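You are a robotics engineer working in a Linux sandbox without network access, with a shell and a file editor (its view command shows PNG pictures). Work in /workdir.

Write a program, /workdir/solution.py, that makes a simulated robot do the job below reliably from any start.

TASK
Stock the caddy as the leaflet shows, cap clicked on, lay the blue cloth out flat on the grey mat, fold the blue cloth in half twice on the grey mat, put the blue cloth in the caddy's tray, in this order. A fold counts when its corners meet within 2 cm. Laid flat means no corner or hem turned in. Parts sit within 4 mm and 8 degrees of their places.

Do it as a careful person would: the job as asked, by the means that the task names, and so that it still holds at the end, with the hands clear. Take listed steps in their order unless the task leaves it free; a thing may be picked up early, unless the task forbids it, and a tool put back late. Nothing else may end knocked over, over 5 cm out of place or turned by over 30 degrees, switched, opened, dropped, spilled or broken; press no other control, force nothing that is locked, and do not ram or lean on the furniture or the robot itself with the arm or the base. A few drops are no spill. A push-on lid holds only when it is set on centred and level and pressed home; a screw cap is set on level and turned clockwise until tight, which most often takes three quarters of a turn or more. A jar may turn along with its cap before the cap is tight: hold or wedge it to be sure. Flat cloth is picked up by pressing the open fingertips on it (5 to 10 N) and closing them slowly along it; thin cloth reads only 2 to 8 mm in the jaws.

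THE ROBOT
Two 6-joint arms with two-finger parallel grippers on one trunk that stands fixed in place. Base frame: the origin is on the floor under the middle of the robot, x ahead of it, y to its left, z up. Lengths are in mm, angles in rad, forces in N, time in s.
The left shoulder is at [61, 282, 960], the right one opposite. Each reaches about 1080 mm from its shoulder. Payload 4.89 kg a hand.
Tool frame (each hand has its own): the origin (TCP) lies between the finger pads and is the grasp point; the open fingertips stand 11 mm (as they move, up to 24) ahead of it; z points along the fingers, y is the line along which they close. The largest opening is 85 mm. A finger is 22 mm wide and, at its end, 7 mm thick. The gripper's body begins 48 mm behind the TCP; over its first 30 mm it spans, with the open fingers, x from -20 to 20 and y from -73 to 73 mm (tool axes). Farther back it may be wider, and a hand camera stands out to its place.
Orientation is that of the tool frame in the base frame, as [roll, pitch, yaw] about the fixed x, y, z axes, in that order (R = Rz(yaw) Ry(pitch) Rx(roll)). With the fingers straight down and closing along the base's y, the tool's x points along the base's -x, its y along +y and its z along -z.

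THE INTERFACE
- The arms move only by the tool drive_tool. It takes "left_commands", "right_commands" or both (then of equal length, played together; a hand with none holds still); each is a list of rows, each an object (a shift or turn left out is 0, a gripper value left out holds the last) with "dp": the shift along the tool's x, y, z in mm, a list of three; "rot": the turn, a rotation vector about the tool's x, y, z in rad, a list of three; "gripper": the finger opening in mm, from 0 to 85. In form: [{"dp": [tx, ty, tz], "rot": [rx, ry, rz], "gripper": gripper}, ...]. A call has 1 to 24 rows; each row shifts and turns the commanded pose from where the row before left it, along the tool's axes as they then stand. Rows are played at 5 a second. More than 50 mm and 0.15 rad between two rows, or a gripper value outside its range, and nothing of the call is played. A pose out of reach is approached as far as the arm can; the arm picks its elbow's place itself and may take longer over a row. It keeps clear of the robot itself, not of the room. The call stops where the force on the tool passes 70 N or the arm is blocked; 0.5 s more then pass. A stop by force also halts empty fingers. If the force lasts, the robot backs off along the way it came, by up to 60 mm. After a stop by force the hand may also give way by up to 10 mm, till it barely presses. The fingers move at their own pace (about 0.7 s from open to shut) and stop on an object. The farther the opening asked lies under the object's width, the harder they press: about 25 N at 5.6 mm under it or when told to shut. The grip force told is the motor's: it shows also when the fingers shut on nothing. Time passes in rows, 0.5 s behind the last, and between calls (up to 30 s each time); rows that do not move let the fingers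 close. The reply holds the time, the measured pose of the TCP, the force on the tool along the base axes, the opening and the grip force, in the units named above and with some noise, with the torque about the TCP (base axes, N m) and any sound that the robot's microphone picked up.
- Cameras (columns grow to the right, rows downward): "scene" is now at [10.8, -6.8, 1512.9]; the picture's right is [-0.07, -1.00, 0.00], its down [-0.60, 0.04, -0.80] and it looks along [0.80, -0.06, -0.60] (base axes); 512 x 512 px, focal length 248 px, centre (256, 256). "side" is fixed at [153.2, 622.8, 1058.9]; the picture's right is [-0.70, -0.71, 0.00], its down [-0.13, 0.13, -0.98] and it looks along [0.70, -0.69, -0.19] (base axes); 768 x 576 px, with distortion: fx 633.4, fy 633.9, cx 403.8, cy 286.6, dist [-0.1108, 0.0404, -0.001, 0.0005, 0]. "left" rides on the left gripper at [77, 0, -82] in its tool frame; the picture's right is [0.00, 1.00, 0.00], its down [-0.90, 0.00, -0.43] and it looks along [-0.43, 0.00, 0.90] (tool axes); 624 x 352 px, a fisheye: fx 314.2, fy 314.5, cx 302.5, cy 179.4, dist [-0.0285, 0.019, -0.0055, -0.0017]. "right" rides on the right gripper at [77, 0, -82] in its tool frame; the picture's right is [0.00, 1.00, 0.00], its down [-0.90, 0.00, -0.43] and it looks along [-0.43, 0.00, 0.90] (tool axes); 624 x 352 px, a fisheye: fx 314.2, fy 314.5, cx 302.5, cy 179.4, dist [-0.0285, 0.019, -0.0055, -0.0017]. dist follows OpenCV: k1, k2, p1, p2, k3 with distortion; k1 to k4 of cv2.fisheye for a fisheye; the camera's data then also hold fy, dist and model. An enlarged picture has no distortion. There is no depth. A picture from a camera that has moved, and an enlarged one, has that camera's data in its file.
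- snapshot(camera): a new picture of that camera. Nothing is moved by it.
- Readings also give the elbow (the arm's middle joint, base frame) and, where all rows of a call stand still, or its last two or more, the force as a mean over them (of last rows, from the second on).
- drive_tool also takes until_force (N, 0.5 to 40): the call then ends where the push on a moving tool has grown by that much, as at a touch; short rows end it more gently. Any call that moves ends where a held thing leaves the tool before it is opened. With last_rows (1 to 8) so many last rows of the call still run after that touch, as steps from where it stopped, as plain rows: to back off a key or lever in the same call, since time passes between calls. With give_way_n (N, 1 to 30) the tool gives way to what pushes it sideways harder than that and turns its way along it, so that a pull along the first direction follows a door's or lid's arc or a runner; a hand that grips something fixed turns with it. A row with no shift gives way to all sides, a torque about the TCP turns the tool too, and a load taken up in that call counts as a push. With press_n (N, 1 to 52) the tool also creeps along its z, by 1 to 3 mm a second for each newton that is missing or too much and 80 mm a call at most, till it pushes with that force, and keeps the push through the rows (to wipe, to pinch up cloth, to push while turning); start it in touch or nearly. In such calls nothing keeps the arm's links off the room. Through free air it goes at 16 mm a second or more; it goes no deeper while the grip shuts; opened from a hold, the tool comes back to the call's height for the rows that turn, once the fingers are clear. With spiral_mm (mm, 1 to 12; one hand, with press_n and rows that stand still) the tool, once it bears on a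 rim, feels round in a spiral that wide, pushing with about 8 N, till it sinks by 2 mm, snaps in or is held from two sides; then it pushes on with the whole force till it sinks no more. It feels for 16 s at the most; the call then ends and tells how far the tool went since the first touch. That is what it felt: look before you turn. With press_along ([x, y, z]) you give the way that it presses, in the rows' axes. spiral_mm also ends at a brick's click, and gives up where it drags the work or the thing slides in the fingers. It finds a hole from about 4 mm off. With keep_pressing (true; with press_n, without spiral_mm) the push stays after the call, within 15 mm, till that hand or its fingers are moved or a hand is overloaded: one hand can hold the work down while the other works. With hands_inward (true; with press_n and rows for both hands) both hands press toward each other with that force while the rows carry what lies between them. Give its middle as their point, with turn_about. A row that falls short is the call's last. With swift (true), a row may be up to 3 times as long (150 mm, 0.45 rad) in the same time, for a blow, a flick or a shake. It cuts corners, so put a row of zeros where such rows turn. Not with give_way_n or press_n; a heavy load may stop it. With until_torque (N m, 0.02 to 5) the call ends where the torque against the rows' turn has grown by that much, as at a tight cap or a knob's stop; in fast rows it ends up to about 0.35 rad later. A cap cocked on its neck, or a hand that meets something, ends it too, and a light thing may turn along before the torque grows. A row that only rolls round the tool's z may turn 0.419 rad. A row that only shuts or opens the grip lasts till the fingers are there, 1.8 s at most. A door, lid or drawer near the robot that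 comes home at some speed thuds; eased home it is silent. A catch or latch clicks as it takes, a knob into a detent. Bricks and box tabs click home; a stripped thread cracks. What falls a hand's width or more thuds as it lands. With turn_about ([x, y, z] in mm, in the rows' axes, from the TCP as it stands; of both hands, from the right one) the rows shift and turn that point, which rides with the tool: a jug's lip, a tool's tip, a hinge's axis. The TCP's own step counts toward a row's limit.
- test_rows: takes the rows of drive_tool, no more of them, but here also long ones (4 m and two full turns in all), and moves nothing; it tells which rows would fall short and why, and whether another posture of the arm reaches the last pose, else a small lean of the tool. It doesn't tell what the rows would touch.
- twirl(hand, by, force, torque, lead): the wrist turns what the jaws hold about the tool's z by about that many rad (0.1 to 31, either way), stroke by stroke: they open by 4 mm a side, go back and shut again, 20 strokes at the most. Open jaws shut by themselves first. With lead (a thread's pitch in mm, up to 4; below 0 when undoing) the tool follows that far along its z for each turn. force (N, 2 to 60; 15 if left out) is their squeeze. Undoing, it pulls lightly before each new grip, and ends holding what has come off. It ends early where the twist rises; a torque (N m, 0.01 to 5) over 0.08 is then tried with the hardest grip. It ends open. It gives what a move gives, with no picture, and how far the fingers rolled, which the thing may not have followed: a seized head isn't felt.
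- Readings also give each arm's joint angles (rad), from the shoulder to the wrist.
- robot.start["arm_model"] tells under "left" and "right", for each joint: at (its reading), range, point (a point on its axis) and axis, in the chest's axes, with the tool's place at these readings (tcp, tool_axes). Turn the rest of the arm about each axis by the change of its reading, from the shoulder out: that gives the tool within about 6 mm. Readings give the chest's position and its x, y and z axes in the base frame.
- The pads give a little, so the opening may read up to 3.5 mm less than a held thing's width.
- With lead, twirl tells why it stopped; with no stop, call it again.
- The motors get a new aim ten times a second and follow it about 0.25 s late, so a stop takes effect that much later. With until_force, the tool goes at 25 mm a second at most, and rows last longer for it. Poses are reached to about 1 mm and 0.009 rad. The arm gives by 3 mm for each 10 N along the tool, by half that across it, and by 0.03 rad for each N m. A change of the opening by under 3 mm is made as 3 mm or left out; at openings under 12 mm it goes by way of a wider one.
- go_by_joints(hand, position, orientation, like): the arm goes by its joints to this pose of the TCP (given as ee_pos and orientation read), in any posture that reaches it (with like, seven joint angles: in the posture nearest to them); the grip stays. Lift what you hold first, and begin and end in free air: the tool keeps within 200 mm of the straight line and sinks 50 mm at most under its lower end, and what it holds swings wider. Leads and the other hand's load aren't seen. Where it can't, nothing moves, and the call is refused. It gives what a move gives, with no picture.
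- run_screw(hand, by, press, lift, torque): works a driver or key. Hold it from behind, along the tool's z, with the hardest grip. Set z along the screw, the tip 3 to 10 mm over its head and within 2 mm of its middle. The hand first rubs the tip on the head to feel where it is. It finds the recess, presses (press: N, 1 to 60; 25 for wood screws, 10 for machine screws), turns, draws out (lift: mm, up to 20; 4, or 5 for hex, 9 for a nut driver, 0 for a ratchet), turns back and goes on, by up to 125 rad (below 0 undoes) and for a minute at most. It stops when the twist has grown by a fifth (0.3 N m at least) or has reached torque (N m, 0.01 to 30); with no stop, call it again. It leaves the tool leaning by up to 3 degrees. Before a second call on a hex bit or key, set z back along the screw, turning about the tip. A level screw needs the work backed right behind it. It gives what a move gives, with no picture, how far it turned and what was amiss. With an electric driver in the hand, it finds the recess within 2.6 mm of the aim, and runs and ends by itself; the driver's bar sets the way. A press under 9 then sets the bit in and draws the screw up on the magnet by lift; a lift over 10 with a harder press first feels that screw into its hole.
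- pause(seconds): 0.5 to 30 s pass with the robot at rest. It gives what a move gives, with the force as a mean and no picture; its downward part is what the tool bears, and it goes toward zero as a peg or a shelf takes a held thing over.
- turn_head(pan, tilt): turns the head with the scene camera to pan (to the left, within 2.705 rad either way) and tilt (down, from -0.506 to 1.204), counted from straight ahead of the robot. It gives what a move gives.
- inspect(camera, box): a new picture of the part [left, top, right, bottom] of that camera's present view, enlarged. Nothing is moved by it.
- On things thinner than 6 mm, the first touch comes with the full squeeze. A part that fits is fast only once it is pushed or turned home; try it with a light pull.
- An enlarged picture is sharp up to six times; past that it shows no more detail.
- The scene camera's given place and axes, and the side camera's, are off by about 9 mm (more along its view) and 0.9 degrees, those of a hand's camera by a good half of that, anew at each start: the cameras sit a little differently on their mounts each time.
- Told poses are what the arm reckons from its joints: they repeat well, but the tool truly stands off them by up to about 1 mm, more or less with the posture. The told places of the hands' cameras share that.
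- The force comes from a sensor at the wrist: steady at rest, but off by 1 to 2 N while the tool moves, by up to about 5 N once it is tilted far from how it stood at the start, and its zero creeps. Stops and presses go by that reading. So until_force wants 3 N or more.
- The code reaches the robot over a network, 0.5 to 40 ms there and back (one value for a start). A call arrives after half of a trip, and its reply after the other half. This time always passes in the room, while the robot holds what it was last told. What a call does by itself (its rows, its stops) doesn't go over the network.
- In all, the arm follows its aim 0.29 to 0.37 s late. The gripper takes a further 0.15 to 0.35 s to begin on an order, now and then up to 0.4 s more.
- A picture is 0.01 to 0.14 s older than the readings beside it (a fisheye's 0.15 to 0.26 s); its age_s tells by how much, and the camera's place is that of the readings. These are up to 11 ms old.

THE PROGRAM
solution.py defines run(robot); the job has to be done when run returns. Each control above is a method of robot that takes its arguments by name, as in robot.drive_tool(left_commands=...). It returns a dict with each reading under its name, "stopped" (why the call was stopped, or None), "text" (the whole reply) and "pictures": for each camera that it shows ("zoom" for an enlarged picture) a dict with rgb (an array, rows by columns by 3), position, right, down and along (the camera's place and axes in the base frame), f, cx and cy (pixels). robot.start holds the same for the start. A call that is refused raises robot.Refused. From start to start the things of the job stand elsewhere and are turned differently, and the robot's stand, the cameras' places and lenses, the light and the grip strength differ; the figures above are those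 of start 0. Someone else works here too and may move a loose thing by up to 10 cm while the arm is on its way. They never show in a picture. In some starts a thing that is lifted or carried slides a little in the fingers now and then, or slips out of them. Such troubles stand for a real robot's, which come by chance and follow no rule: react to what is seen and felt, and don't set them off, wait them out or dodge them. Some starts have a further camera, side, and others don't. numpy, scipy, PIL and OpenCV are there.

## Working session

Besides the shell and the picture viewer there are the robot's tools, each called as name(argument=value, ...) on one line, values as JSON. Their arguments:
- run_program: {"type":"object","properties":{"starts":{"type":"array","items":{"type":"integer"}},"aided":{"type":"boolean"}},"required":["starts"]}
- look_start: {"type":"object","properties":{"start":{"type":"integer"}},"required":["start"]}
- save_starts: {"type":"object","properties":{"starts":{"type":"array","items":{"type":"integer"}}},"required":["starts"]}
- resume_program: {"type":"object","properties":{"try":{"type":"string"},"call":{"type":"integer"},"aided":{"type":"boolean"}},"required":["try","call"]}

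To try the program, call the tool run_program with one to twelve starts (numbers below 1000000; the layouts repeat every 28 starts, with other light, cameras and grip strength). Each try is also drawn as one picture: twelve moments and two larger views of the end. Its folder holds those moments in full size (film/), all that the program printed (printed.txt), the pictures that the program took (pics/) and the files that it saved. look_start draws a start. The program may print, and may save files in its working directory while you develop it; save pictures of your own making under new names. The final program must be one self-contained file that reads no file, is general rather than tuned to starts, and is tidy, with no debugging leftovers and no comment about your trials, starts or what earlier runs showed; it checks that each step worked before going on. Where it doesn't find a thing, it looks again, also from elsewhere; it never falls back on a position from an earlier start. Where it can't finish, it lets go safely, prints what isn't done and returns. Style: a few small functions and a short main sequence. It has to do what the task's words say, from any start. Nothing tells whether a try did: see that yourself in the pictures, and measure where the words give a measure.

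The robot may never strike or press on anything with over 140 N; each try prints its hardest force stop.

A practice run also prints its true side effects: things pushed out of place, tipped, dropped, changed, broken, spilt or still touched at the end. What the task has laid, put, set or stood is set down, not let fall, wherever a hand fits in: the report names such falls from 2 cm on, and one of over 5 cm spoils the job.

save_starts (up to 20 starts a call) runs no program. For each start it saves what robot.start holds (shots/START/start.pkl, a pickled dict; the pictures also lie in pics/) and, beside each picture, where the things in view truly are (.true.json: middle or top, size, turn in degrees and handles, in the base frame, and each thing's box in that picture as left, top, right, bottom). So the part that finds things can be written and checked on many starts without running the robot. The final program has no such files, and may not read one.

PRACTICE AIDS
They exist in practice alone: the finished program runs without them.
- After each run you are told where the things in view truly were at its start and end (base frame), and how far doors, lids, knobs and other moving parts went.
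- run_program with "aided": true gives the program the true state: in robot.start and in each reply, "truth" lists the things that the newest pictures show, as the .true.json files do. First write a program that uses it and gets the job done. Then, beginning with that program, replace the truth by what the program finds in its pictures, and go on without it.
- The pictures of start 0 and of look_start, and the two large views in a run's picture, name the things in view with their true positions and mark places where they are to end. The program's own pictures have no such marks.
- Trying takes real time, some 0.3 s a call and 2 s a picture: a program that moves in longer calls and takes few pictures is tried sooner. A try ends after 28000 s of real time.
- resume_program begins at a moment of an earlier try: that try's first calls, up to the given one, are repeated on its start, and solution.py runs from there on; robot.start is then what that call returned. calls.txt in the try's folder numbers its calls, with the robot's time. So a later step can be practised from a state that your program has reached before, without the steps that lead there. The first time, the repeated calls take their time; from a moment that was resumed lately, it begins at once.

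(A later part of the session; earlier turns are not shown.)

```bash
cd /workdir; ls; wc -l src/*; cat dev/build.sh; cat dev/spy.py; grep -n "trace(" src/* | head -80
```

```text
dev
pics
runs
shots
solution.py
src
start0
view
   10 src/00_head.py
  111 src/10_geometry.py
  148 src/20_rig.py
  114 src/30_calib.py
  199 src/40_parts.py
   59 src/45_caddy.py
  194 src/50_room.py
  321 src/60_stock.py
  129 src/70_seecloth.py
  146 src/75_cloth.py
  107 src/77_edge.py
  196 src/78_flat.py
   44 src/80_fold.py
   40 src/90_main.py
 1818 total
#!/bin/bash
# usage: build.sh main.py
cd /workdir; : > solution.py
for f in src/*.py dev/spy.py "$@"; do cat $f >> solution.py; printf "\n\n" >> solution.py; done
python3 -c "import ast;ast.parse(open('solution.py').read())"; wc -l solution.py

# ---------------------------------------------------------------- dev only
import time as _time, pickle as _pickle, traceback as _tb, sys as _sys
np.set_printoptions(precision=2, suppress=True, linewidth=200)
_LOG = []
def _fmt(a):
    if isinstance(a, (float, np.floating)): return f"{a:.3f}"
    if isinstance(a, tuple): return "(" + ", ".join(_fmt(x) for x in a) + ")"
    return str(a)
def trace(*a):
    with open("log.txt", "a") as f: f.write("## " + " ".join(_fmt(x) for x in a) + "\n")
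class Spy:
    def __init__(s, robot):
        s.r = robot; s.start = robot.start; s.Refused = robot.Refused; s.n = 0; s.truth = {}
        open("log.txt", "w").close(); s.note(robot.start)
    def note(s, r):
        out = ""
        for t in r.get("truth", []) or []:
            key = [t.get(k) for k in ("centre", "tilt", "own_corners", "lies_open", "top_z") if k in t]
            if s.truth.get(t["name"], [None])[0] != key and key: out += f"      T {t['name']} {key}\n"
            s.truth[t["name"]] = (key, t)
        return out
    def __getattr__(s, name):
        def call(**kw):
            s.n += 1
            r = getattr(s.r, name)(**kw)
            line = f"{s.n} {r.get('time_s')} {name[:5]} " + " ".join(f"{k.replace('_commands', '')}={len(v) if 'commands' in k else v}" for k, v in kw.items())
            for h in ("left", "right"):
                if h + "_commands" in kw or kw.get("hand") == h:
                    line += f" {h[0]}{r[h+'_ee_pos']} F{r[h+'_wrist_force']} w{r[h+'_gripper_width']} g{r[h+'_grasp_force']}"
            if name not in ("snapshot", "inspect"):
                note = r["text"].split("time_s")[0].strip()
                extra = {k: v for k, v in r.items() if k not in s.start and k != "truth" and "joints allow" not in k and "mean force" not in k}
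                if note or r["stopped"] or extra: line += f" !! {(r['stopped'] or '')[:110]} | {note.replace(r['stopped'] or '@', '')} {extra or ''}"
            with open("log.txt", "a") as f: f.write(line + "\n" + s.note(r))
            return r
        return call
def peek(rig, *hands):
    if V.get("peek"):
        c = (tip_of(rig, "left") + tip_of(rig, "right")) / 2 if span_of(rig) < 330 else tip_of(rig, "right")
        if not hands: rig.look("scene", at=grid(c - UP * 40, 150, 150))
        for h in hands: rig.look(h, at=grid(tip_of(rig, h) - UP * 20, 50, 50))
    return True
src/40_parts.py:196:        trace("slide", part.name, shifts[np.argmax(edges)], edges.max())
src/50_room.py:98:    trace("spot", part.name, lie, score)
src/50_room.py:123:        trace("caddy", caddy, score)
src/50_room.py:155:                trace("mat", cast, mat, support)
src/50_room.py:174:    trace("calib", hand, rig.mounts[hand], mat, support)
src/50_room.py:189:    trace("edge", edge)
src/50_room.py:190:    trace("table", *(rig.mounts[c].round(5).tolist() for c in ("scene", "left", "right")))
src/50_room.py:191:    trace("gains", {k: np.round(v, 3).tolist() for k, v in rig.gains.items()})
src/60_stock.py:99:    trace("grasp", hand, part.name, grasp.p, yaw_of(grasp.R), grasp.R[2])
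src/60_stock.py:177:    trace("stand", arrived, rig.pose(hold.hand).p - goal.p)
src/60_stock.py:210:        trace("socket", part.name, centre, score)
src/60_stock.py:223:    trace("follow", caddy, score, old)
src/60_stock.py:234:    trace("gap", gap)
src/60_stock.py:238:        trace("gap after spiral", gap)
src/60_stock.py:279:        trace("home", part.name, score)
src/70_seecloth.py:73:                trace("hem", a.p[:2], b.p[:2], length, a.angle, b.angle, bulge.min(), bulge.max(), fault)
src/70_seecloth.py:123:    trace("gaps", layers, area_of(outline) * layers / CLOTH_SIDE ** 2, sides_of(quad), strays)
src/75_cloth.py:93:        trace("pinch", {hand: (rig.width(hand), rig.squeeze(hand)) for hand in hands})
src/75_cloth.py:136:    trace("pinch", "give up", holders)
src/77_edge.py:61:        trace("pinch", {hand: (rig.width(hand), rig.squeeze(hand)) for hand in tips})
src/77_edge.py:76:        trace("pinch overhang", past_edge(room, quad), sides_of(quad))
src/78_flat.py:10:    trace("corner", corner.p[:2], len(near) and near[np.argmin(depth)] - corner.p)
src/78_flat.py:45:    trace("stretch", span_of(rig), most)
src/78_flat.py:178:        trace("state", area_of(outline) / CLOTH_SIDE ** 2, sides_of(quad), strays)
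```

```bash
cd /workdir; cat src/00_head* src/10_geometry* src/20_rig* src/30_calib*
```

```text
import copy
from collections import namedtuple

import cv2
import numpy as np
from scipy import ndimage
from scipy.optimize import least_squares
from scipy.spatial.transform import Rotation

MAT_SIDE = 400.0
# ---------------------------------------------------------------- geometry

UP = np.array([0.0, 0.0, 1.0])
Pose = namedtuple("Pose", "p R")
Place = namedtuple("Place", "centre angle")     # a point on the table and a heading


def unit(v):
    v = np.asarray(v, float)
    return v / np.linalg.norm(v, axis=-1, keepdims=True)


def heading(angle):
    return np.array([np.cos(angle), np.sin(angle), 0.0])


RING = np.array([heading(angle) for angle in np.linspace(0, 2 * np.pi, 20, endpoint=False)])


def angle_of(v):
    return float(np.arctan2(v[1], v[0]))


def wrap(angle, period=2 * np.pi):
    return (angle + period / 2) % period - period / 2


def turn(vector):
    return Rotation.from_rotvec(vector).as_matrix()


def at_height(p, z):
    return np.array([p[0], p[1], z], float)


def placed(place, local):
    """Points given in a place's own frame, in the base frame."""
    return place.centre + np.asarray(local, float) @ turn(UP * place.angle).T


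def facing_down(yaw, lean=0.0):
    """Tool axes with the fingers down. At yaw 0 they close along y and the camera looks ahead;
    lean swings the fingers about their closing line, away from the camera."""
    return turn(UP * yaw) @ turn([0, np.pi - lean, 0])


def tipped(R, angle, toward):
    """Tool axes R with the fingers swung toward a level direction."""
    return turn(angle * np.cross(toward, UP)) @ R


def grid(centre, half, step):
    """Level points round a centre; rows run along x, columns along y."""
    dx, dy = np.meshgrid(*(np.arange(-h, h + step / 2, step) for h in np.broadcast_to(half, 2)), indexing="ij")
    return centre + np.stack([dx, dy, 0 * dx], -1)


# ---------------------------------------------------------------- pictures

class View:
    """A picture and its camera, corrected by `mount` (shift and turn in the camera's own axes) and colour gains."""

    def __init__(self, data, mount, gains=1.0):
        self.data = data
        raw = np.asarray(data["rgb"], np.float32)
        unclipped = np.clip((240 - raw.min(-1, keepdims=True)) / 50, 0, 1)
        self.rgb = raw * np.float32(gains) ** unclipped
        self.told = Rotation.from_matrix(np.column_stack([data[k] for k in ("right", "down", "along")])).as_matrix()
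        self.seat(mount)

    def seat(self, mount):
        self.position = np.asarray(self.data["position"], float) + self.told @ mount[:3]
        self.axes = self.told @ turn(mount[3:])

    def project(self, points):
        d = self.data
        x, y, z = np.moveaxis((np.asarray(points) - self.position) @ self.axes, -1, 0)
        if d.get("model") == "fisheye":
            r = np.hypot(x, y) + 1e-9
            a = np.minimum(np.arctan2(r, z), 1.6)
            scale = a * np.polyval([*d["dist"][::-1], 1.0], a * a) / r
        else:
            scale = 1 / np.maximum(z, 1e-3)
        return np.stack([d["cx"] + d["f"] * scale * x, d["cy"] + d.get("fy", d["f"]) * scale * y], -1) - 0.5

    def sample(self, points, image=None):
        """The picture's values at points in space; NaN outside it."""
        image = self.rgb if image is None else image
        uv = np.clip(self.project(points), -9, 9999).astype(np.float32)
        count = uv.size // 2
        flat = np.resize(uv.reshape(-1, 2), (-(-count // 1024), 1024, 2))
        values = cv2.remap(image, flat, None, cv2.INTER_LINEAR, borderValue=(np.nan,) * 4)
        return values.reshape(-1, *image.shape[2:])[:count].reshape(uv.shape[:-1] + image.shape[2:])

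    def onto(self, points, z):
        """Where the sight lines through points meet the level z."""
        rays = np.asarray(points) - self.position
        return self.position + rays * ((z - self.position[2]) / rays[..., 2])[..., None]

    def pixel_size(self, points):
        return np.linalg.norm(np.asarray(points) - self.position, axis=-1) / self.data["f"]


def largest(mask):
    count, labels, stats, _ = cv2.connectedComponentsWithStats(mask.astype(np.uint8), connectivity=4)
    return labels == 1 + np.argmax(stats[1:, cv2.CC_STAT_AREA]) if count > 1 else np.zeros_like(mask, bool)


def opened(mask, size):
    disc = cv2.getStructuringElement(cv2.MORPH_ELLIPSE, (size, size))
    return cv2.morphologyEx(mask.astype(np.uint8), cv2.MORPH_OPEN, disc) > 0
# ---------------------------------------------------------------- the robot

HANDS = ("left", "right")
SIDE = {"left": 1.0, "right": -1.0}


class Trouble(Exception):
    """A step has failed for good."""


def tip_ahead(opening):
    """How far the fingertips stand ahead of the TCP."""
    return 11 + 13 * (1 - (opening / 85.0) ** 2.6)


def yaw_of(R):
    return wrap(angle_of(R[:, 1]) - np.pi / 2)


def raised(pose, dz):
    return Pose(pose.p + UP * dz, pose.R)


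def between(a, b, t):
    """A pose on the way from a to b; the wrist never turns through its half-turn stop."""
    yaw_a, yaw_b = yaw_of(a.R), yaw_of(b.R)
    A, B = turn(-UP * yaw_a) @ a.R, turn(-UP * yaw_b) @ b.R
    swing = Rotation.from_matrix(A.T @ B).as_rotvec()
    return Pose(a.p + t * (b.p - a.p), turn(UP * (yaw_a + t * (yaw_b - yaw_a))) @ A @ turn(t * swing))


def row_between(a, b):
    return {"dp": (a.R.T @ (b.p - a.p)).tolist(), "rot": Rotation.from_matrix(a.R.T @ b.R).as_rotvec().tolist()}


def slack(hand, pose):
    """How much reach the arm has to spare at a pose, in mm."""
    fingers = pose.R[:, 2]
    wrist = pose.p - 242 * fingers - [60, 420 * SIDE[hand], 960]
    swing = angle_of(wrist) + SIDE[hand] * np.arcsin(min(1, 127 / np.hypot(*wrist[:2])))
    normal = heading(swing + np.pi / 2)
    joint = wrist - 100 * unit(np.cross(fingers, normal))
    return 803 - np.linalg.norm(joint - normal * (joint @ normal))


def rest_pose(hand):
    return Pose(np.array([600.0, 480 * SIDE[hand], 1100]), facing_down(0))


class Rig:
    """The robot, its latest readings and the seats of its cameras."""

    def __init__(self, robot):
        self.robot = robot
        self.reading = robot.start
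        self.sounds = ""
        self.lenses = dict(robot.start["pictures"])
        self.seen_from = {hand: self.pose(hand) for hand in HANDS}
        self.mounts = {camera: np.zeros(6) for camera in ("scene", *HANDS)}
        self.gains = dict.fromkeys(self.mounts, 1.0)

    def pose(self, hand):
        return Pose(np.array(self.reading[hand + "_ee_pos"], float),
                    Rotation.from_euler("xyz", self.reading[hand + "_orientation"]).as_matrix())

    def width(self, hand):
        return self.reading[hand + "_gripper_width"]

    def squeeze(self, hand):
        return self.reading[hand + "_grasp_force"]

    def heard_click(self):
        return any(word in self.sounds for word in ("snap", "click"))

    def drive(self, rows, **options):
        """Plays rows, given for each hand; tells whether they ran to their end."""
        count = len(next(iter(rows.values())))
        for k in range(0, count, 24):
            commands = {hand + "_commands": rows[hand][k:k + 24] for hand in rows}
            self.reading = self.robot.drive_tool(**commands, **options)
            self.sounds += str(self.reading.get("heard", ""))
            if self.reading["stopped"] or k + 24 < count and any("out of reach" in key for key in self.reading):
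                return False
        return True

    def follow(self, *goals, step=40.0, grip=None, exact=False, **options):
        """Moves through goals, each a pose for one or both hands; tells whether the last was reached."""
        now = {hand: self.pose(hand) for hand in goals[0]}
        rows = {hand: [] for hand in now}
        for goal in goals:
            count = 1
            for hand, pose in goal.items():
                angle = 20 * np.linalg.norm(row_between(now[hand], between(now[hand], pose, 0.05))["rot"])
                count = max(count, np.linalg.norm(pose.p - now[hand].p) / step, angle / 0.13)
            for hand, pose in goal.items():
                way = [between(now[hand], pose, t) for t in np.linspace(0, 1, int(np.ceil(count)) + 1)]
                rows[hand] += [row_between(a, b) for a, b in zip(way, way[1:])]
            now = goal
        for hand in rows:
            rows[hand] += [{}] * (3 if exact else 0)
            if grip is not None:
                rows[hand][0]["gripper"] = float(grip)
        if not self.drive(rows, **options):
            return False
        left = {hand: [row_between(self.pose(hand), pose), {}, {}] for hand, pose in now.items()}
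        error = max(max(np.linalg.norm(row["dp"]), 100 * np.linalg.norm(row["rot"])) for row, _, _ in left.values())
        return error < 8 and (not exact or error < 0.5 or self.drive(left))

    def move(self, hand, *poses, **options):
        return self.follow(*({hand: pose} for pose in poses), **options)

    def grip(self, hands, opening):
        return self.drive({hand: [{"gripper": float(opening)}, {}] for hand in hands})

    def over(self, hand, pose, level):
        """The way to a pose: up to a level, across, and down."""
        now = self.pose(hand)
        return [Pose(at_height(now.p, max(level, now.p[2])), now.R)][:int(now.p[2] < level - 5)] + \
               [Pose(at_height(pose.p, max(level, pose.p[2])), pose.R), pose][:1 + int(pose.p[2] < level - 5)]

    def turn_head(self, pan, tilt):
        self.reading = self.robot.turn_head(pan=float(pan), tilt=float(tilt))
        self.look("scene")

    def lens(self, camera):
        """The camera as it stands now, with its last picture."""
        data = dict(self.lenses[camera])
        if camera in HANDS:
            then, now = self.seen_from[camera], self.pose(camera)
            R = now.R @ then.R.T
            data.update({key: R @ data[key] for key in ("right", "down", "along")})
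            data["position"] = now.p + R @ (np.asarray(data["position"]) - then.p)
        return View(data, self.mounts[camera], self.gains[camera])

    def look(self, camera, at=None):
        """A new picture; enlarged on the points `at`, if they are given."""
        if at is None:
            data = self.lenses[camera] = self.robot.snapshot(camera=camera)["pictures"][camera]
            if camera in HANDS:
                self.seen_from[camera] = self.pose(camera)
        else:
            lens = self.lens(camera)
            uv = lens.project(np.reshape(at, (-1, 3)))
            size = np.array(lens.rgb.shape[1::-1])
            low = np.clip(uv.min(0), 0, size - 60)
            box = np.r_[low, np.clip(uv.max(0), low + 60, size)]
            data = self.robot.inspect(camera=camera, box=[int(v) for v in box])["pictures"]["zoom"]
        return View(data, self.mounts[camera], self.gains[camera])
# ---------------------------------------------------------------- the mat, and the cameras' true seats

def warmth(rgb):
    """Above 0.2 on the wooden table, near or under 0 on grey, white and blue things."""
    return (rgb[..., 0] - rgb[..., 2]) / (rgb.sum(-1) + 12)


def find_table(view, level):
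    """The outline of the wooden top in the head's picture."""
    points = grid(np.array([900.0, 0.0, level]), (600, 900), 4)
    wood = largest(ndimage.binary_closing(opened(warmth(view.sample(points)) > 0.17, 3), iterations=6))
    return cv2.convexHull(points[wood][:, :2].astype(np.float32)) if wood.sum() > 1000 else None


def within(outline, p):
    """How far a point lies inside an outline."""
    return cv2.pointPolygonTest(outline, (float(p[0]), float(p[1])), True)


def guess_mat(view):
    """The mat in the head's picture: the big dark grey square within the wooden top."""
    level = 750.0
    table = find_table(view, level)
    if table is None:
        return None
    points = grid(np.array([900.0, 0.0, level]), (600, 900), 4)
    rgb = np.nan_to_num(view.sample(points))
    corners = ((table - points[0, 0, :2]) / 4)[..., ::-1].astype(np.int32)
    on_table = cv2.fillConvexPoly(np.zeros(points.shape[:2], np.uint8), corners, 1) > 0
    dark = rgb[..., 0] < np.median(rgb[on_table & (warmth(rgb) > 0.17), 0])
    grey = largest(opened(on_table & dark & (abs(warmth(rgb)) < 0.14), 11))
    if grey.sum() < 2000:
        return None
    corners = cv2.boxPoints(cv2.minAreaRect(points[grey][:, :2].astype(np.float32)))
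    scale = MAT_SIDE / (np.sqrt(grey.sum()) * 4)
    if not 0.75 < scale < 1.35:
        return None
    centre = view.position + (at_height(corners.mean(0), level) - view.position) * scale
    return Place(centre, wrap(angle_of(corners[1] - corners[0]), np.pi / 2))


def white_balance(view, mat):
    """Colour gains that give the mat its true, slightly cool grey."""
    raw = np.asarray(view.data["rgb"], np.float32)
    grey = np.nanmedian(view.sample(grid(mat.centre, 130, 10), raw), (0, 1))
    return grey[1] * np.array([0.97, 1.0, 1.08]) / grey


def mat_edges(view, mat, reach):
    """Points of the mat's edges in one view, as sight lines in the camera's axes, with their sides."""
    sides = np.repeat(np.arange(4), 38)
    out = np.array([heading(mat.angle + k * np.pi / 2) for k in sides])
    along = np.tile(np.linspace(-0.46, 0.46, 38) * MAT_SIDE, 4)
    points = mat.centre + out * MAT_SIDE / 2 + np.cross(UP, out) * along[:, None]
    steps = np.arange(-reach - 6, reach + 6.1, 0.5)
    rgb = view.sample(points[:, None] + out[:, None] * steps[:, None])
    rays, found = [], []
    for k in np.flatnonzero(np.isfinite(rgb).all((1, 2))):
        red = rgb[k, :, 0] - rgb[k, :, 2]
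        i = 12 + np.argmax(ndimage.gaussian_filter1d(red, 3, order=1)[12:-12])
        inner, outer = rgb[k, i - 12:i - 7].mean(0), rgb[k, i + 8:i + 13].mean(0)
        if abs(warmth(inner)) < 0.14 and warmth(outer) - warmth(inner) > 0.15 and inner.sum() > 0.3 * outer.sum():
            low, high = inner[0] - inner[2], outer[0] - outer[2]
            edge = steps[i] - 0.5 * np.sum((red[i - 8:i + 9] - low) / (high - low) - 0.5)
            rays.append(unit(points[k] + out[k] * edge - view.position) @ view.axes)
            found.append(sides[k])
    return np.reshape(rays, (-1, 3)), np.array(found, int)


def calibrate(views, mat, mat_doubt, mount_doubt):
    """Fits one camera's seat and the mat's place to its edges in several views.
    Returns the mount, the mat and the number of edge points that fit."""
    prior = np.r_[np.zeros(6), mat.centre, mat.angle, 0.0]
    doubt = np.r_[np.repeat(mount_doubt, 3), mat_doubt, 0.3]

    def misfit(x, edges):
        errors = [3 * (x - prior) / doubt]
        for view, (rays, sides) in zip(views, edges):
            view.seat(x[:6])
            points = view.onto(view.position + rays @ view.axes.T, x[8])
            out = np.array([heading(x[9] + k * np.pi / 2) for k in range(4)])[sides]
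            gap = np.sum((points - x[6:9]) * out, -1) - MAT_SIDE / 2
            errors.append((gap / view.pixel_size(points) - x[10]) / 0.5)
        return errors

    def robust(x, edges):
        first, *rest = misfit(x, edges)
        rest = np.concatenate(rest)
        return np.r_[first, np.sign(rest) * np.sqrt(softness ** 2 * np.log1p((rest / softness) ** 2))]

    x = prior.copy()
    for reach, softness in ((40, 12.0), (12, 4.0), (4, 1.5)):
        for view in views:
            view.seat(x[:6])
        edges = [mat_edges(view, Place(x[6:9], x[9]), reach) for view in views]
        x = least_squares(robust, x, x_scale=doubt, args=(edges,)).x
    return x[:6], Place(x[6:9], x[9]), int(np.sum(abs(np.concatenate(misfit(x, edges)[1:])) < 3))


def find_edge(views, mat):
    """The table's edge before the mat, from views that look down past it; its heading points into the table."""
    along, back = np.arange(-180, 181, 10.0), MAT_SIDE / 2 + np.arange(4, 80, 0.5)
    points = placed(mat, np.stack(np.broadcast_arrays(-back, along[:, None], 0.0), -1))
    found = []
    for view in views:
        for line, rgb in zip(points, view.sample(points)):
            warm = ndimage.gaussian_filter1d(warmth(rgb), 2)
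            beyond = warm < 0.6 * warm[:8].mean()
            if beyond.any() and warm[:8].min() > 0.17 and view.position[0] > line[np.argmax(beyond), 0]:
                found.append(line[np.argmax(beyond), :2])
    if len(found) < 20:
        return None
    line = cv2.fitLine(np.float32(found), cv2.DIST_L1, 0, 0.01, 0.01)[:, 0]
    return Place(at_height(line[2:], mat.centre[2]), wrap(angle_of(line) + np.pi / 2, np.pi))
```

```bash
cd /workdir; cat src/40_parts* src/45_caddy* src/50_room*
```

```text
# ---------------------------------------------------------------- finding the parts

Lie = namedtuple("Lie", "foot axis")            # the middle of a part's foot, and its axis from there


def stands(lie):
    return bool(lie.axis[2] > 0.9)


class Part:
    """A round part. `shape` lists its pieces as (paint, heights, radii, ends), where ends names the
    rims that show: f at the foot, t on top, o all round a bright top."""

    def __init__(self, name, shape, hold_at, socket, lean=0.0, slant=0.0):
        self.name, self.shape, self.hold_at, self.socket = name, shape, hold_at, socket
        self.lean, self.slant = lean, slant     # of the hand that holds it, and of its axis when it lies
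        self.heights = np.concatenate([piece[1] for piece in shape]).astype(float)
        self.radii = np.concatenate([piece[2] for piece in shape]).astype(float)
        self.height = self.heights[-1]
        self.body = next(paint for paint, z, _, _ in shape if z[0] <= hold_at <= z[-1])
        self.width = 2 * self.radius(hold_at)
        rows = []
        for paint, z, r, ends in shape:
            for h in np.arange(z[0] + 3, z[-1] - 2, 4.0):
                slope = np.interp(h - 0.5, z, r) - np.interp(h + 0.5, z, r)
                rows.append((paint, h, np.interp(h, z, r), slope, np.nan))
            rims = {"f": [(0, -1)], "t": [(-1, 1)], "o": [(-1, 1), (-1, -1)]}
            for i, slope in (rim for end in ends for rim in rims[end]):
                rows += [(paint, z[i], r[i], slope, spread) for spread in (0.3, 0.6, 0.85, 0.98)]
        self.paints = np.array([row[0] for row in rows])
        self.rows = np.array([row[1:] for row in rows])

    def radius(self, height):
        return np.interp(height, self.heights, self.radii)

    def outline(self, axis, sight, rows):
        """Points of the outline's two sides seen along sight lines, from the foot, and their outward directions."""
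        z, r, slope, spread = self.rows[rows].T[..., None]
        sight = sight[:, None]
        across = unit(np.cross(axis, sight) + 1e-9)
        away = np.cross(across, axis)
        lean = -slope * (sight @ axis / np.maximum(np.sum(sight * away, -1), 1e-6))[..., None]
        c = np.where(np.isnan(spread), np.clip(lean, -1, 1), spread * np.sign(lean))
        out = np.array([c * away + side * np.sqrt(1 - c * c) * across for side in (1, -1)])
        normal = out + slope * axis
        normal -= sight * np.sum(normal * sight, -1, keepdims=True)
        return z * axis + r * out, unit(normal + 1e-9)

    def balls(self, lie, paint=None):
        """The part, or its pieces of one paint, as balls: rows of x, y, z and radius."""
        return [(*(lie.foot + h * lie.axis), np.interp(h, z, r)) for own, z, r, _ in self.shape
                if paint in (own, None) for h in np.linspace(z[0] + 3, z[-1] - 3, 2 + (z[-1] - z[0]) // 10)]

    def lying(self, angle):
        """How it lies on its side, counted from the table under the place where it is held."""
        axis = unit(heading(angle) + UP * self.slant)
        return Lie(UP * self.width / 2 - axis * self.hold_at, axis)


CLEANER = Part("screen cleaner", [("teal", [0, 62, 72], [14.8, 14.8, 11], "f"), ("white", [72, 82], [9.2, 9.2], ""),
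                                  ("white", [82, 91], [6, 6], "o")], hold_at=47, socket=0)
CAP = Part("sprayer cap", [("white", [0, 26], [12.5, 12.5], "fo")], hold_at=18, socket=0)
BLOWER = Part("dust blower", [("black", [0, 22], [11.7, 11.7], "f"),
                              ("red", [22, 32, 48, 64, 74, 78], [10, 20, 23.7, 20, 10.5, 8], ""),
                              ("black", [78, 112], [4.5, 1.5], "t")], hold_at=48, socket=1, lean=0.55, slant=0.15)
BRUSH = Part("lens brush", [("black", [0, 58], [7, 7], "f"), ("any", [58, 70, 86, 94], [7, 6, 8.7, 6], "")],
             hold_at=48, socket=2)
SWABS = Part("swab tube", [("yellow", [0, 70], [10, 10], "f"), ("white", [70, 82], [10.5, 10.5], "o")],
             hold_at=64, socket=3)
LEAFLET_ORDER = (CLEANER, CAP, BLOWER, BRUSH, SWABS)
SEARCH_ORDER = (BLOWER, CLEANER, SWABS, BRUSH, CAP)


def ramp(x, none, full):
    return np.clip((x - none) / (full - none), 0, 1)


def tones(rgb):
    """Red against green, blue against green, and brightness, all as logarithms."""
    r, g, b = np.moveaxis(np.log(rgb + 4), -1, 0)
    return r - g, b - g, np.log(rgb.sum(-1) + 12)


def painted(paint, rgb):
    red, blue, _ = tones(rgb)
    if paint == "teal":
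        return ramp(red, -0.2, -0.5) * ramp(blue, 0.35, 0.15)
    if paint == "blue":
        return ramp(blue - red, 0.35, 0.6) * ramp(blue, 0.12, 0.24)
    if paint == "red":
        return ramp(red, 0.7, 1.05)
    if paint == "yellow":
        return ramp(-blue - 1.5 * red, 0.2, 0.6) * ramp(red, -0.3, -0.15)
    if paint == "white":
        return ramp(abs(red), 0.3, 0.15) * ramp(abs(blue), 0.35, 0.2)
    return ramp(abs(red - 0.15), 0.55, 0.35) * ramp(blue, 0.45, 0.25)


def contrast(paint, inner, outer):
    """How much an edge looks like that of a thing of this paint, from 0 to 1."""
    if paint not in ("white", "black", "any"):
        return np.maximum(painted(paint, inner) - painted(paint, outer), 0)
    redder, bluer, brighter = np.subtract(tones(inner), tones(outer))
    if paint == "any":
        return ramp(abs(redder - bluer) + abs(brighter), 0.1, 0.6)
    return painted(paint, inner) * (ramp(brighter, 0.05, 0.6) if paint == "white" else ramp(brighter, -0.15, -0.65))


def match(part, view, feet, axis, margin, hidden=0.0):
    """How well the part's outline, from a hidden height up, fits the picture for each place of its foot, from 0 to 1."""
    def fit(feet, rows):
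        middle = feet + axis * part.height / 2
        points, normals = part.outline(axis, unit(middle - view.position), rows)
        bleeding = np.where(part.paints[rows] == "red", 1.5 * (axis[2] < 0.9), 0)[:, None]
        normals = normals * (np.maximum(margin, view.pixel_size(middle))[:, None, None] + bleeding)
        inner, outer = (view.sample(feet[:, None] + points + sign * normals) for sign in (-1, 1))
        total = 0
        for paint in np.unique(part.paints[rows]):
            mine = part.paints[rows] == paint
            sides = np.nan_to_num(contrast(paint, inner[:, :, mine], outer[:, :, mine]))
            total = total + (sides.mean(0) + sides.min(0)).sum(-1) / 2
        return total / len(part.paints[rows])

    body = np.flatnonzero(np.isnan(part.rows[:, 3]) & (part.paints == part.body))
    likely = np.argsort(fit(feet, body[[0, len(body) // 2, -2]]))[-300:] if len(feet) > 300 else slice(None)
    scores = np.zeros(len(feet))
    scores[likely] = fit(feet[likely], part.rows[:, 0] >= hidden)
    return scores


def climb(score, start, stages):
    """Finds the best level point near `start`, on ever finer grids: stages of (reach, step, margin)."""
    for reach, step, margin in stages:
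        points = grid(start, reach, step).reshape(-1, 3)
        scores = score(points, margin)
        start = points[np.argmax(scores)]
    return start, scores.max()


def only_table(view, table, level, balls):
    """The view with some balls, and all beside the table, blanked out."""
    rim = [at_height(p, level) for a, b in zip(table[:, 0], np.roll(table[:, 0], -1, 0)) for p in np.linspace(a, b, 20)]
    shape = view.project(np.array(rim)).clip(-9999, 9999).astype(np.int32)
    inside = cv2.fillPoly(np.zeros(view.rgb.shape[:2], np.uint8), [shape], 1)
    view = copy.copy(view)
    view.rgb = np.where(inside[..., None], view.rgb, np.float32(np.nan))
    for *middle, radius in balls:
        size = (radius + 3) / view.pixel_size(middle)
        cv2.circle(view.rgb, view.project(middle).clip(-999, 9999).astype(int), int(size), (np.nan,) * 3, -1)
    return view


FINE = ((3, 1, 1.5), (1, 0.25, 1.0))


def find_standing(part, view, near, reach):
    foot, score = climb(lambda feet, margin: match(part, view, feet, UP, margin), near, ((reach, 3, 2.5), *FINE))
    return Lie(foot, UP), score


def find_lying(part, view, near, reach):
    def search(near, angles, stages):
        found = []
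        for angle in angles:
            lie = part.lying(angle)
            found.append((*climb(lambda at, margin: match(part, view, at + lie.foot, lie.axis, margin), near, stages), angle))
        return sorted(found, key=lambda item: -item[1])

    rough = search(near, np.arange(0, 2 * np.pi, np.pi / 12), ((reach, 6, 4.0),))
    fine = [search(at, angle + np.arange(-0.2, 0.21, 0.04), ((6, 2, 2.5), *FINE))[0] for at, _, angle in rough[:3]]
    near, score, angle = max(fine, key=lambda item: item[1])
    lie = part.lying(angle)
    return Lie(near + lie.foot, lie.axis), score


def cap_lie(view, lie, last_axis):
    """A cap on its side is taken to point as it last did, or else at the robot. One that stands with its dark mouth
    up is taken to lie pointing at the robot: standing that up then truly lays it so."""
    axis = lie.axis * np.sign(lie.axis @ (last_axis + 0.01 * heading(np.pi)))
    if stands(lie):
        middle, rim = (np.median(tones(view.sample(lie.foot + CAP.height * UP + radius * RING))[2]) for radius in (3, 10.5))
        axis = heading(np.pi) if middle < rim - 0.3 else UP
    return Lie(lie.foot + (lie.axis - axis) * CAP.height / 2, axis)


def shows_at(part, view, lie):
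    """Tells whether a view from the side shows both ends of the part's lowest piece where a lie has them."""
    paint, heights, radii, _ = part.shape[0]
    across = unit(np.cross(lie.axis, view.position - lie.foot))
    front = np.array([turn(angle * lie.axis) @ np.cross(across, lie.axis) for angle in (-0.4, 0, 0.4)])
    shifts = np.arange(-14.0, 15)
    for end, out in ((0, -1), (-1, 1)):
        rims = lie.foot + radii[end] * front + (heights[end] + out * shifts)[:, None, None] * lie.axis
        inner, outer = (view.sample(rims + d * out * lie.axis) for d in (-2.5, 2.5))
        edges = ndimage.gaussian_filter1d(np.nan_to_num(contrast(paint, inner, outer)).mean(1), 1.5)
        trace("slide", part.name, shifts[np.argmax(edges)], edges.max())
        if edges[abs(shifts) <= 5].max() < max(0.15, 0.8 * edges.max()):
            return False
    return True
# ---------------------------------------------------------------- finding the caddy

# The caddy's own frame: the origin is on the table under the middle of the tray, the sockets lie along +x.
TRAY_SIDE, FLOOR, WALL, RIM = 210.0, 4.0, 22.0, 26.0
CAP_SEAT = 72.0                                 # the cap's mouth over the cleaner's foot
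SOCKETS = np.array([[133, 82, RIM], [133, 20, RIM], [133, -36, RIM], [133, -85, RIM]])
SOCKET_RADII = ((16, 20.5), (13, 17.3), (8, 12.2), (11, 15.2))
OUTLINE = np.array([edge for t in np.linspace(-90, 90, 9) for edge in (     # points of its top, and the way out
    [(-108, t, WALL), (-1, 0, 0)], [(158, t, FLOOR), (1, 0, 0)], [(t, -108, WALL), (0, -1, 0)], [(t, 108, WALL), (0, 1, 0)])])


def rims_match(view, centres, angle, margin, sockets=range(4)):
    """How well the sockets' bright rims fit the picture, for each place of the caddy, from 0 to 1."""
    total = 0
    for socket in sockets:
        middle = centres[:, None] + turn(UP * angle) @ SOCKETS[socket]
        for radius, out in zip(SOCKET_RADII[socket], (-1, 1)):
            rim, beside = (view.sample(middle + RING * (radius + out * d)) for d in (-min(margin, 2), margin))
            total = total + np.nansum(contrast("white", rim, beside), -1)
    return total / (2 * len(RING) * len(sockets))


def outline_match(view, centres, angle, margin):
    """How well the caddy's outline fits the picture, for each place of the caddy, from 0 to 1."""
    tops, out = np.moveaxis(OUTLINE @ turn(UP * angle).T, 1, 0)
    points = centres[:, None] + tops
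    points[np.sum((view.position - points) * out, -1) > 0, 2] = centres[0, 2]
    margin = max(margin, 2 * view.pixel_size(centres[0]))
    inner, outer = (view.sample(points + out * d) for d in (-margin, margin))
    edges = np.maximum(painted("white", inner) - painted("white", outer), contrast("white", inner, outer))
    return np.nansum(edges, -1) / np.maximum(np.isfinite(edges).sum(-1), 30)


def fit_caddy(view, caddy, reach):
    """The caddy's place by its outline, and how well that fits."""
    near, angle = caddy
    stages = [(np.arange(-3, 4) * 0.015, (9, 1.5, 3.0)), (np.arange(-2, 3) * 0.004, (1.5, 0.5, 1.5))]
    for turns, stage in [(np.arange(-8, 9) * 0.06, (reach, 8, 8.0))] * (reach > 9) + stages:
        found = [(*climb(lambda at, margin: outline_match(view, at, a, margin), near, [stage]), a) for a in angle + turns]
        near, score, angle = max(found, key=lambda item: item[1] - 0.1 * abs(item[2] - angle))
    return Place(near, angle), score


def find_caddy(view, near, reach):
    """The caddy in a wide view: a white square of the tray's size with the sockets along one side."""
    points = grid(near + UP * 12, reach, 3)
    rgb = np.nan_to_num(view.sample(points))
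    pale = painted("white", rgb) > 0.5
    bright = pale & (rgb[..., 2] > 0.7 * np.percentile(rgb[pale, 2], 90)) if pale.any() else pale
    count, labels = cv2.connectedComponents(opened(bright, 21).astype(np.uint8))
    found = []
    for k in range(1, count):
        box = cv2.minAreaRect(points[labels == k][:, :2].astype(np.float32))
        if all(0.7 < side / TRAY_SIDE < 1.3 for side in box[1]):
            corners = cv2.boxPoints(box)
            found += [fit_caddy(view, Place(at_height(box[0], near[2]), angle_of(corners[i] - corners[i - 1])), 32)
                      for i in range(4)]
    return max(found, key=lambda item: item[1] + rims_match(view, item[0].centre[None], item[0].angle, 3)[0],
               default=(None, 0.0))
# ---------------------------------------------------------------- what is on the table

HOVER = 150.0                                   # TCP over the table, with the fingers clear of all parts


class Room:
    def __init__(self, mat, table, edge):
        self.mat, self.table, self.edge = mat, table, edge
        self.level = mat.centre[2]
        self.caddy = None
        self.cloth = mat.centre                 # where the cloth was last seen or put
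        self.tried = []                         # tips of the cloth that were of no use
        self.lies = {}                          # where each loose part was last seen or put
        self.seated, self.slid = [], []         # parts that are in place, and those that slid in the fingers
        self.walls, self.heap = [], []          # balls for the leaflet, and for the cloth

    def home(self, part):
        """Where a part belongs."""
        return Lie(placed(self.caddy, at_height(SOCKETS[part.socket], FLOOR + CAP_SEAT * (part is CAP))), UP)

    def balls(self, but=None, paint=None):
        """The parts and the sockets as balls; with a paint, only the pieces that have it."""
        lies = {**self.lies, **{part: self.home(part) for part in self.seated}}
        balls = [ball for part, lie in lies.items() if part is not but for ball in part.balls(lie, paint)]
        if paint in ("white", None):
            balls += [(*placed(self.caddy, at - UP * r), r) for at, (_, r) in zip(SOCKETS, SOCKET_RADII)]
        if paint is None:
            balls += [(*placed(self.caddy, top - UP * 4), 4) for top, _ in OUTLINE]
        return balls

    def level_at(self, p):
        """The height of what lies under a point: the table, or the caddy's floor."""
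        x, y, _ = (p - self.caddy.centre) @ turn(UP * self.caddy.angle)
        return self.level + FLOOR * bool(-108 < x < 158 and abs(y) < 108)


def rest(rig, *hands):
    """Takes hands up and out of the head's view; one that has not got there then goes straight."""
    for level in (940, 0):
        for hand in hands:
            if np.linalg.norm(rig.pose(hand).p - rest_pose(hand).p) > 20:
                rig.move(hand, *rig.over(hand, rest_pose(hand), level), step=48)


def camera_over(hand, target, height, yaws):
    """A pose in reach from which the hand's camera sees a point in the middle of its picture."""
    poses = []
    for lean in (0.0, 0.2, 0.4, 0.6):
        for yaw in yaws:
            R = facing_down(yaw, lean)
            sight = R @ unit([-0.3, 0, 1])
            poses.append(Pose(target + sight * height / sight[2] - R @ [77, 0, -82], R))
    return next((pose for pose in poses if slack(hand, pose) > 0 and pose.p[0] > 450), None)


def sightings(rig, room, first=None):
    """Yields views of the table, each with the middle and reach of the patch that it shows:
    from the head, and then from the hands."""
    patches = [room.mat.centre + [40, dy, 0] for dy in (400, 0, -400, 800, -800)]
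    patches = [patch for patch in patches if within(room.table, patch) > 80]
    if first is not None:
        patches.sort(key=lambda patch: np.linalg.norm(patch - first))
    rest(rig, *HANDS)
    for patch in patches:
        yield rig.look("scene", at=grid(patch + UP * 20, 270, 270)), patch, 270
    for patch in patches:
        hand = "left" if patch[1] > 0 else "right"
        for yaw in (0.0, -SIDE[hand]):
            pose = camera_over(hand, patch, 400, [yaw])
            if pose and rig.move(hand, *rig.over(hand, pose, room.level + 250), grip=85, exact=True):
                yield rig.look(hand), patch, 270
        rest(rig, hand)


def note_clutter(room, view, patch, reach):
    """Notes the cloth, and the foot of the standing leaflet, as things to keep clear of."""
    points = grid(patch + [60, 0, 0], (reach + 60, reach), 6)
    rgb = view.sample(points)
    on_mat = abs((points - room.mat.centre) @ turn(UP * room.mat.angle))[..., :2].max(-1) < MAT_SIDE / 2 + 8
    pale = ndimage.binary_closing((painted("white", rgb) > 0.3) & ~on_mat, iterations=2)
    pale = ndimage.binary_opening(pale, np.ones((25, 6)))
    foot = pale & ~np.roll(pale, 1, 0) & (np.linalg.norm(points - room.caddy.centre, axis=-1) > 210)
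    heap = view.onto(points[opened(painted("blue", rgb) > 0.5, 3)][::3], room.level + 22)
    room.heap = [b for b in room.heap if abs(b[1] - patch[1]) > reach] + [np.r_[p, 10] for p in heap]
    room.walls = [b for b in room.walls if abs(b[1] - patch[1]) > reach] + \
                 [np.r_[p + UP * z, 4] for p in points[foot][::2] for z in range(10, 270, 30)]


def spot(room, part, view, near, reach, lying=False, needed=0.4):
    """Looks for a loose part in one view and notes it; tells how well it fits there, or 0."""
    view = only_table(view, room.table, room.level, room.balls(but=part, paint=part.body))
    near = at_height(near, room.level_at(near))
    last = room.lies.get(part, Lie(near, UP))
    lie, score = find_standing(part, view, near, reach)
    if lying and score < 0.7:
        fallen, fit = find_lying(part, view, near, reach)
        lie, score = (fallen, fit) if fit > score + (0.1 if stands(last) else -0.1) else (lie, score)
    trace("spot", part.name, lie, score)
    if score > needed:
        room.lies[part] = cap_lie(view, lie, last.axis) if part is CAP else lie
    return score * (score > needed)


def survey(rig, room):
    """Looks over the table till all loose parts are found; the clearest sight of each counts."""
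    fits = {part: 0.4 for part in SEARCH_ORDER if part not in room.seated}
    room.lies.clear()
    for view, patch, reach in sightings(rig, room):
        from_head = view.position[0] < 300
        if from_head:
            note_clutter(room, view, patch, reach)
        for part, fit in fits.items():
            if fit < 0.55:
                fits[part] = spot(room, part, view, patch, reach, lying=True, needed=fit) or fit
        if min(fits.values()) > (0.55 if from_head else 0.45):
            return


def survey_caddy(rig, room):
    first = room.caddy.centre if room.caddy else room.mat.centre - [0, 400, 0]
    for view, patch, reach in sightings(rig, room, first):
        caddy, score = find_caddy(view, patch, reach)
        trace("caddy", caddy, score)
        if score > 0.6:
            room.caddy = caddy
            return
    raise Trouble("the caddy is not found")


def touch_table(rig, hand, spot):
    """The table's height, felt with the shut fingertips."""
    start = Pose(spot + UP * (tip_ahead(0) + 45), facing_down(0))
    rig.move(hand, *rig.over(hand, start, spot[2] + 220), grip=0)
    for depth, step in ((100, 5), (8, 1)):
        rig.move(hand, raised(rig.pose(hand), -depth), step=step, until_force=4)
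        if not rig.reading["stopped"]:
            raise Trouble("the table is not felt")
        level = rig.pose(hand).p[2] - tip_ahead(0) + 0.3 * max(0, rig.reading[hand + "_wrist_force"][2])
        rig.move(hand, raised(rig.pose(hand), 4))
    return level


def find_mat(rig):
    """The mat's rough place and the head's view of it, whichever colour cast the head's camera has."""
    rest(rig, *HANDS)
    for pan, tilt in ((-0.05, 0.72), (0.3, 0.6), (-0.4, 0.6), (0, 0.95)):
        rig.turn_head(pan, tilt)
        for cast in (1, 1.2, 0.83, 1.44, 0.7):
            rig.gains["scene"] = np.array([cast, 1, cast ** -0.6])
            mat = guess_mat(rig.lens("scene"))
            if mat is not None:
                rig.gains["scene"] = white_balance(rig.lens("scene"), mat)
                view = rig.look("scene", at=grid(mat.centre, 270, 270))
                _, mat, support = calibrate([view], mat, [100, 100, 50, 0.3], (3, 0.005))
                trace("mat", cast, mat, support)
                if support > 70:
                    return mat, view
    raise Trouble("the mat is not found")


def seat_camera(rig, hand, mat):
    """Calibrates a hand's camera on the mat's edges; returns the mat's place by it, and its views."""
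    views, s = [], SIDE[hand]
    for dx, dy, height, yaw in ((-90, 0, 290, 0), (-150, -120, 165, 1.57), (-150, 160, 165, -1.57),
                                (30, 150, 165, -2.6), (40, 140, 165, 0)):
        pose = Pose(placed(mat, (dx, s * dy, height)), facing_down(s * yaw))
        if slack(hand, pose) > 0 and rig.move(hand, *rig.over(hand, pose, mat.centre[2] + HOVER), grip=85, exact=True):
            rig.look(hand)
            if not views:
                rig.gains[hand] = white_balance(rig.lens(hand), mat)
            views.append(rig.lens(hand))
    rest(rig, hand)
    rig.mounts[hand], mat, support = calibrate(views, mat, [50, 50, 0.3, 0.1], (5, 0.009))
    trace("calib", hand, rig.mounts[hand], mat, support)
    if support < 100:
        raise Trouble("the mat's edges are not seen")
    return mat, views


def get_bearings(rig):
    """Finds the mat and the table's height, and by them how the three cameras truly sit."""
    mat, overview = find_mat(rig)
    level = touch_table(rig, "right", placed(mat, (-80, -60, 0)))
    places, views = zip(*(seat_camera(rig, hand, Place(at_height(mat.centre, level), mat.angle)) for hand in HANDS[::-1]))
    mat = Place(at_height(np.mean([place.centre for place in places], 0), level), np.mean([place.angle for place in places]))
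    rig.mounts["scene"], _, _ = calibrate([overview], mat, [0.3, 0.3, 0.3, 0.001], (9, 0.016))
    rig.gains["scene"] = white_balance(overview, mat)
    table, edge = find_table(rig.lens("scene"), level), find_edge(sum(views, []), mat)
    trace("edge", edge)
    trace("table", *(rig.mounts[c].round(5).tolist() for c in ("scene", "left", "right")))
    trace("gains", {k: np.round(v, 3).tolist() for k, v in rig.gains.items()})
    if table is None or edge is None:
        raise Trouble("the table's edge is not seen")
    return Room(mat, table, edge)
```

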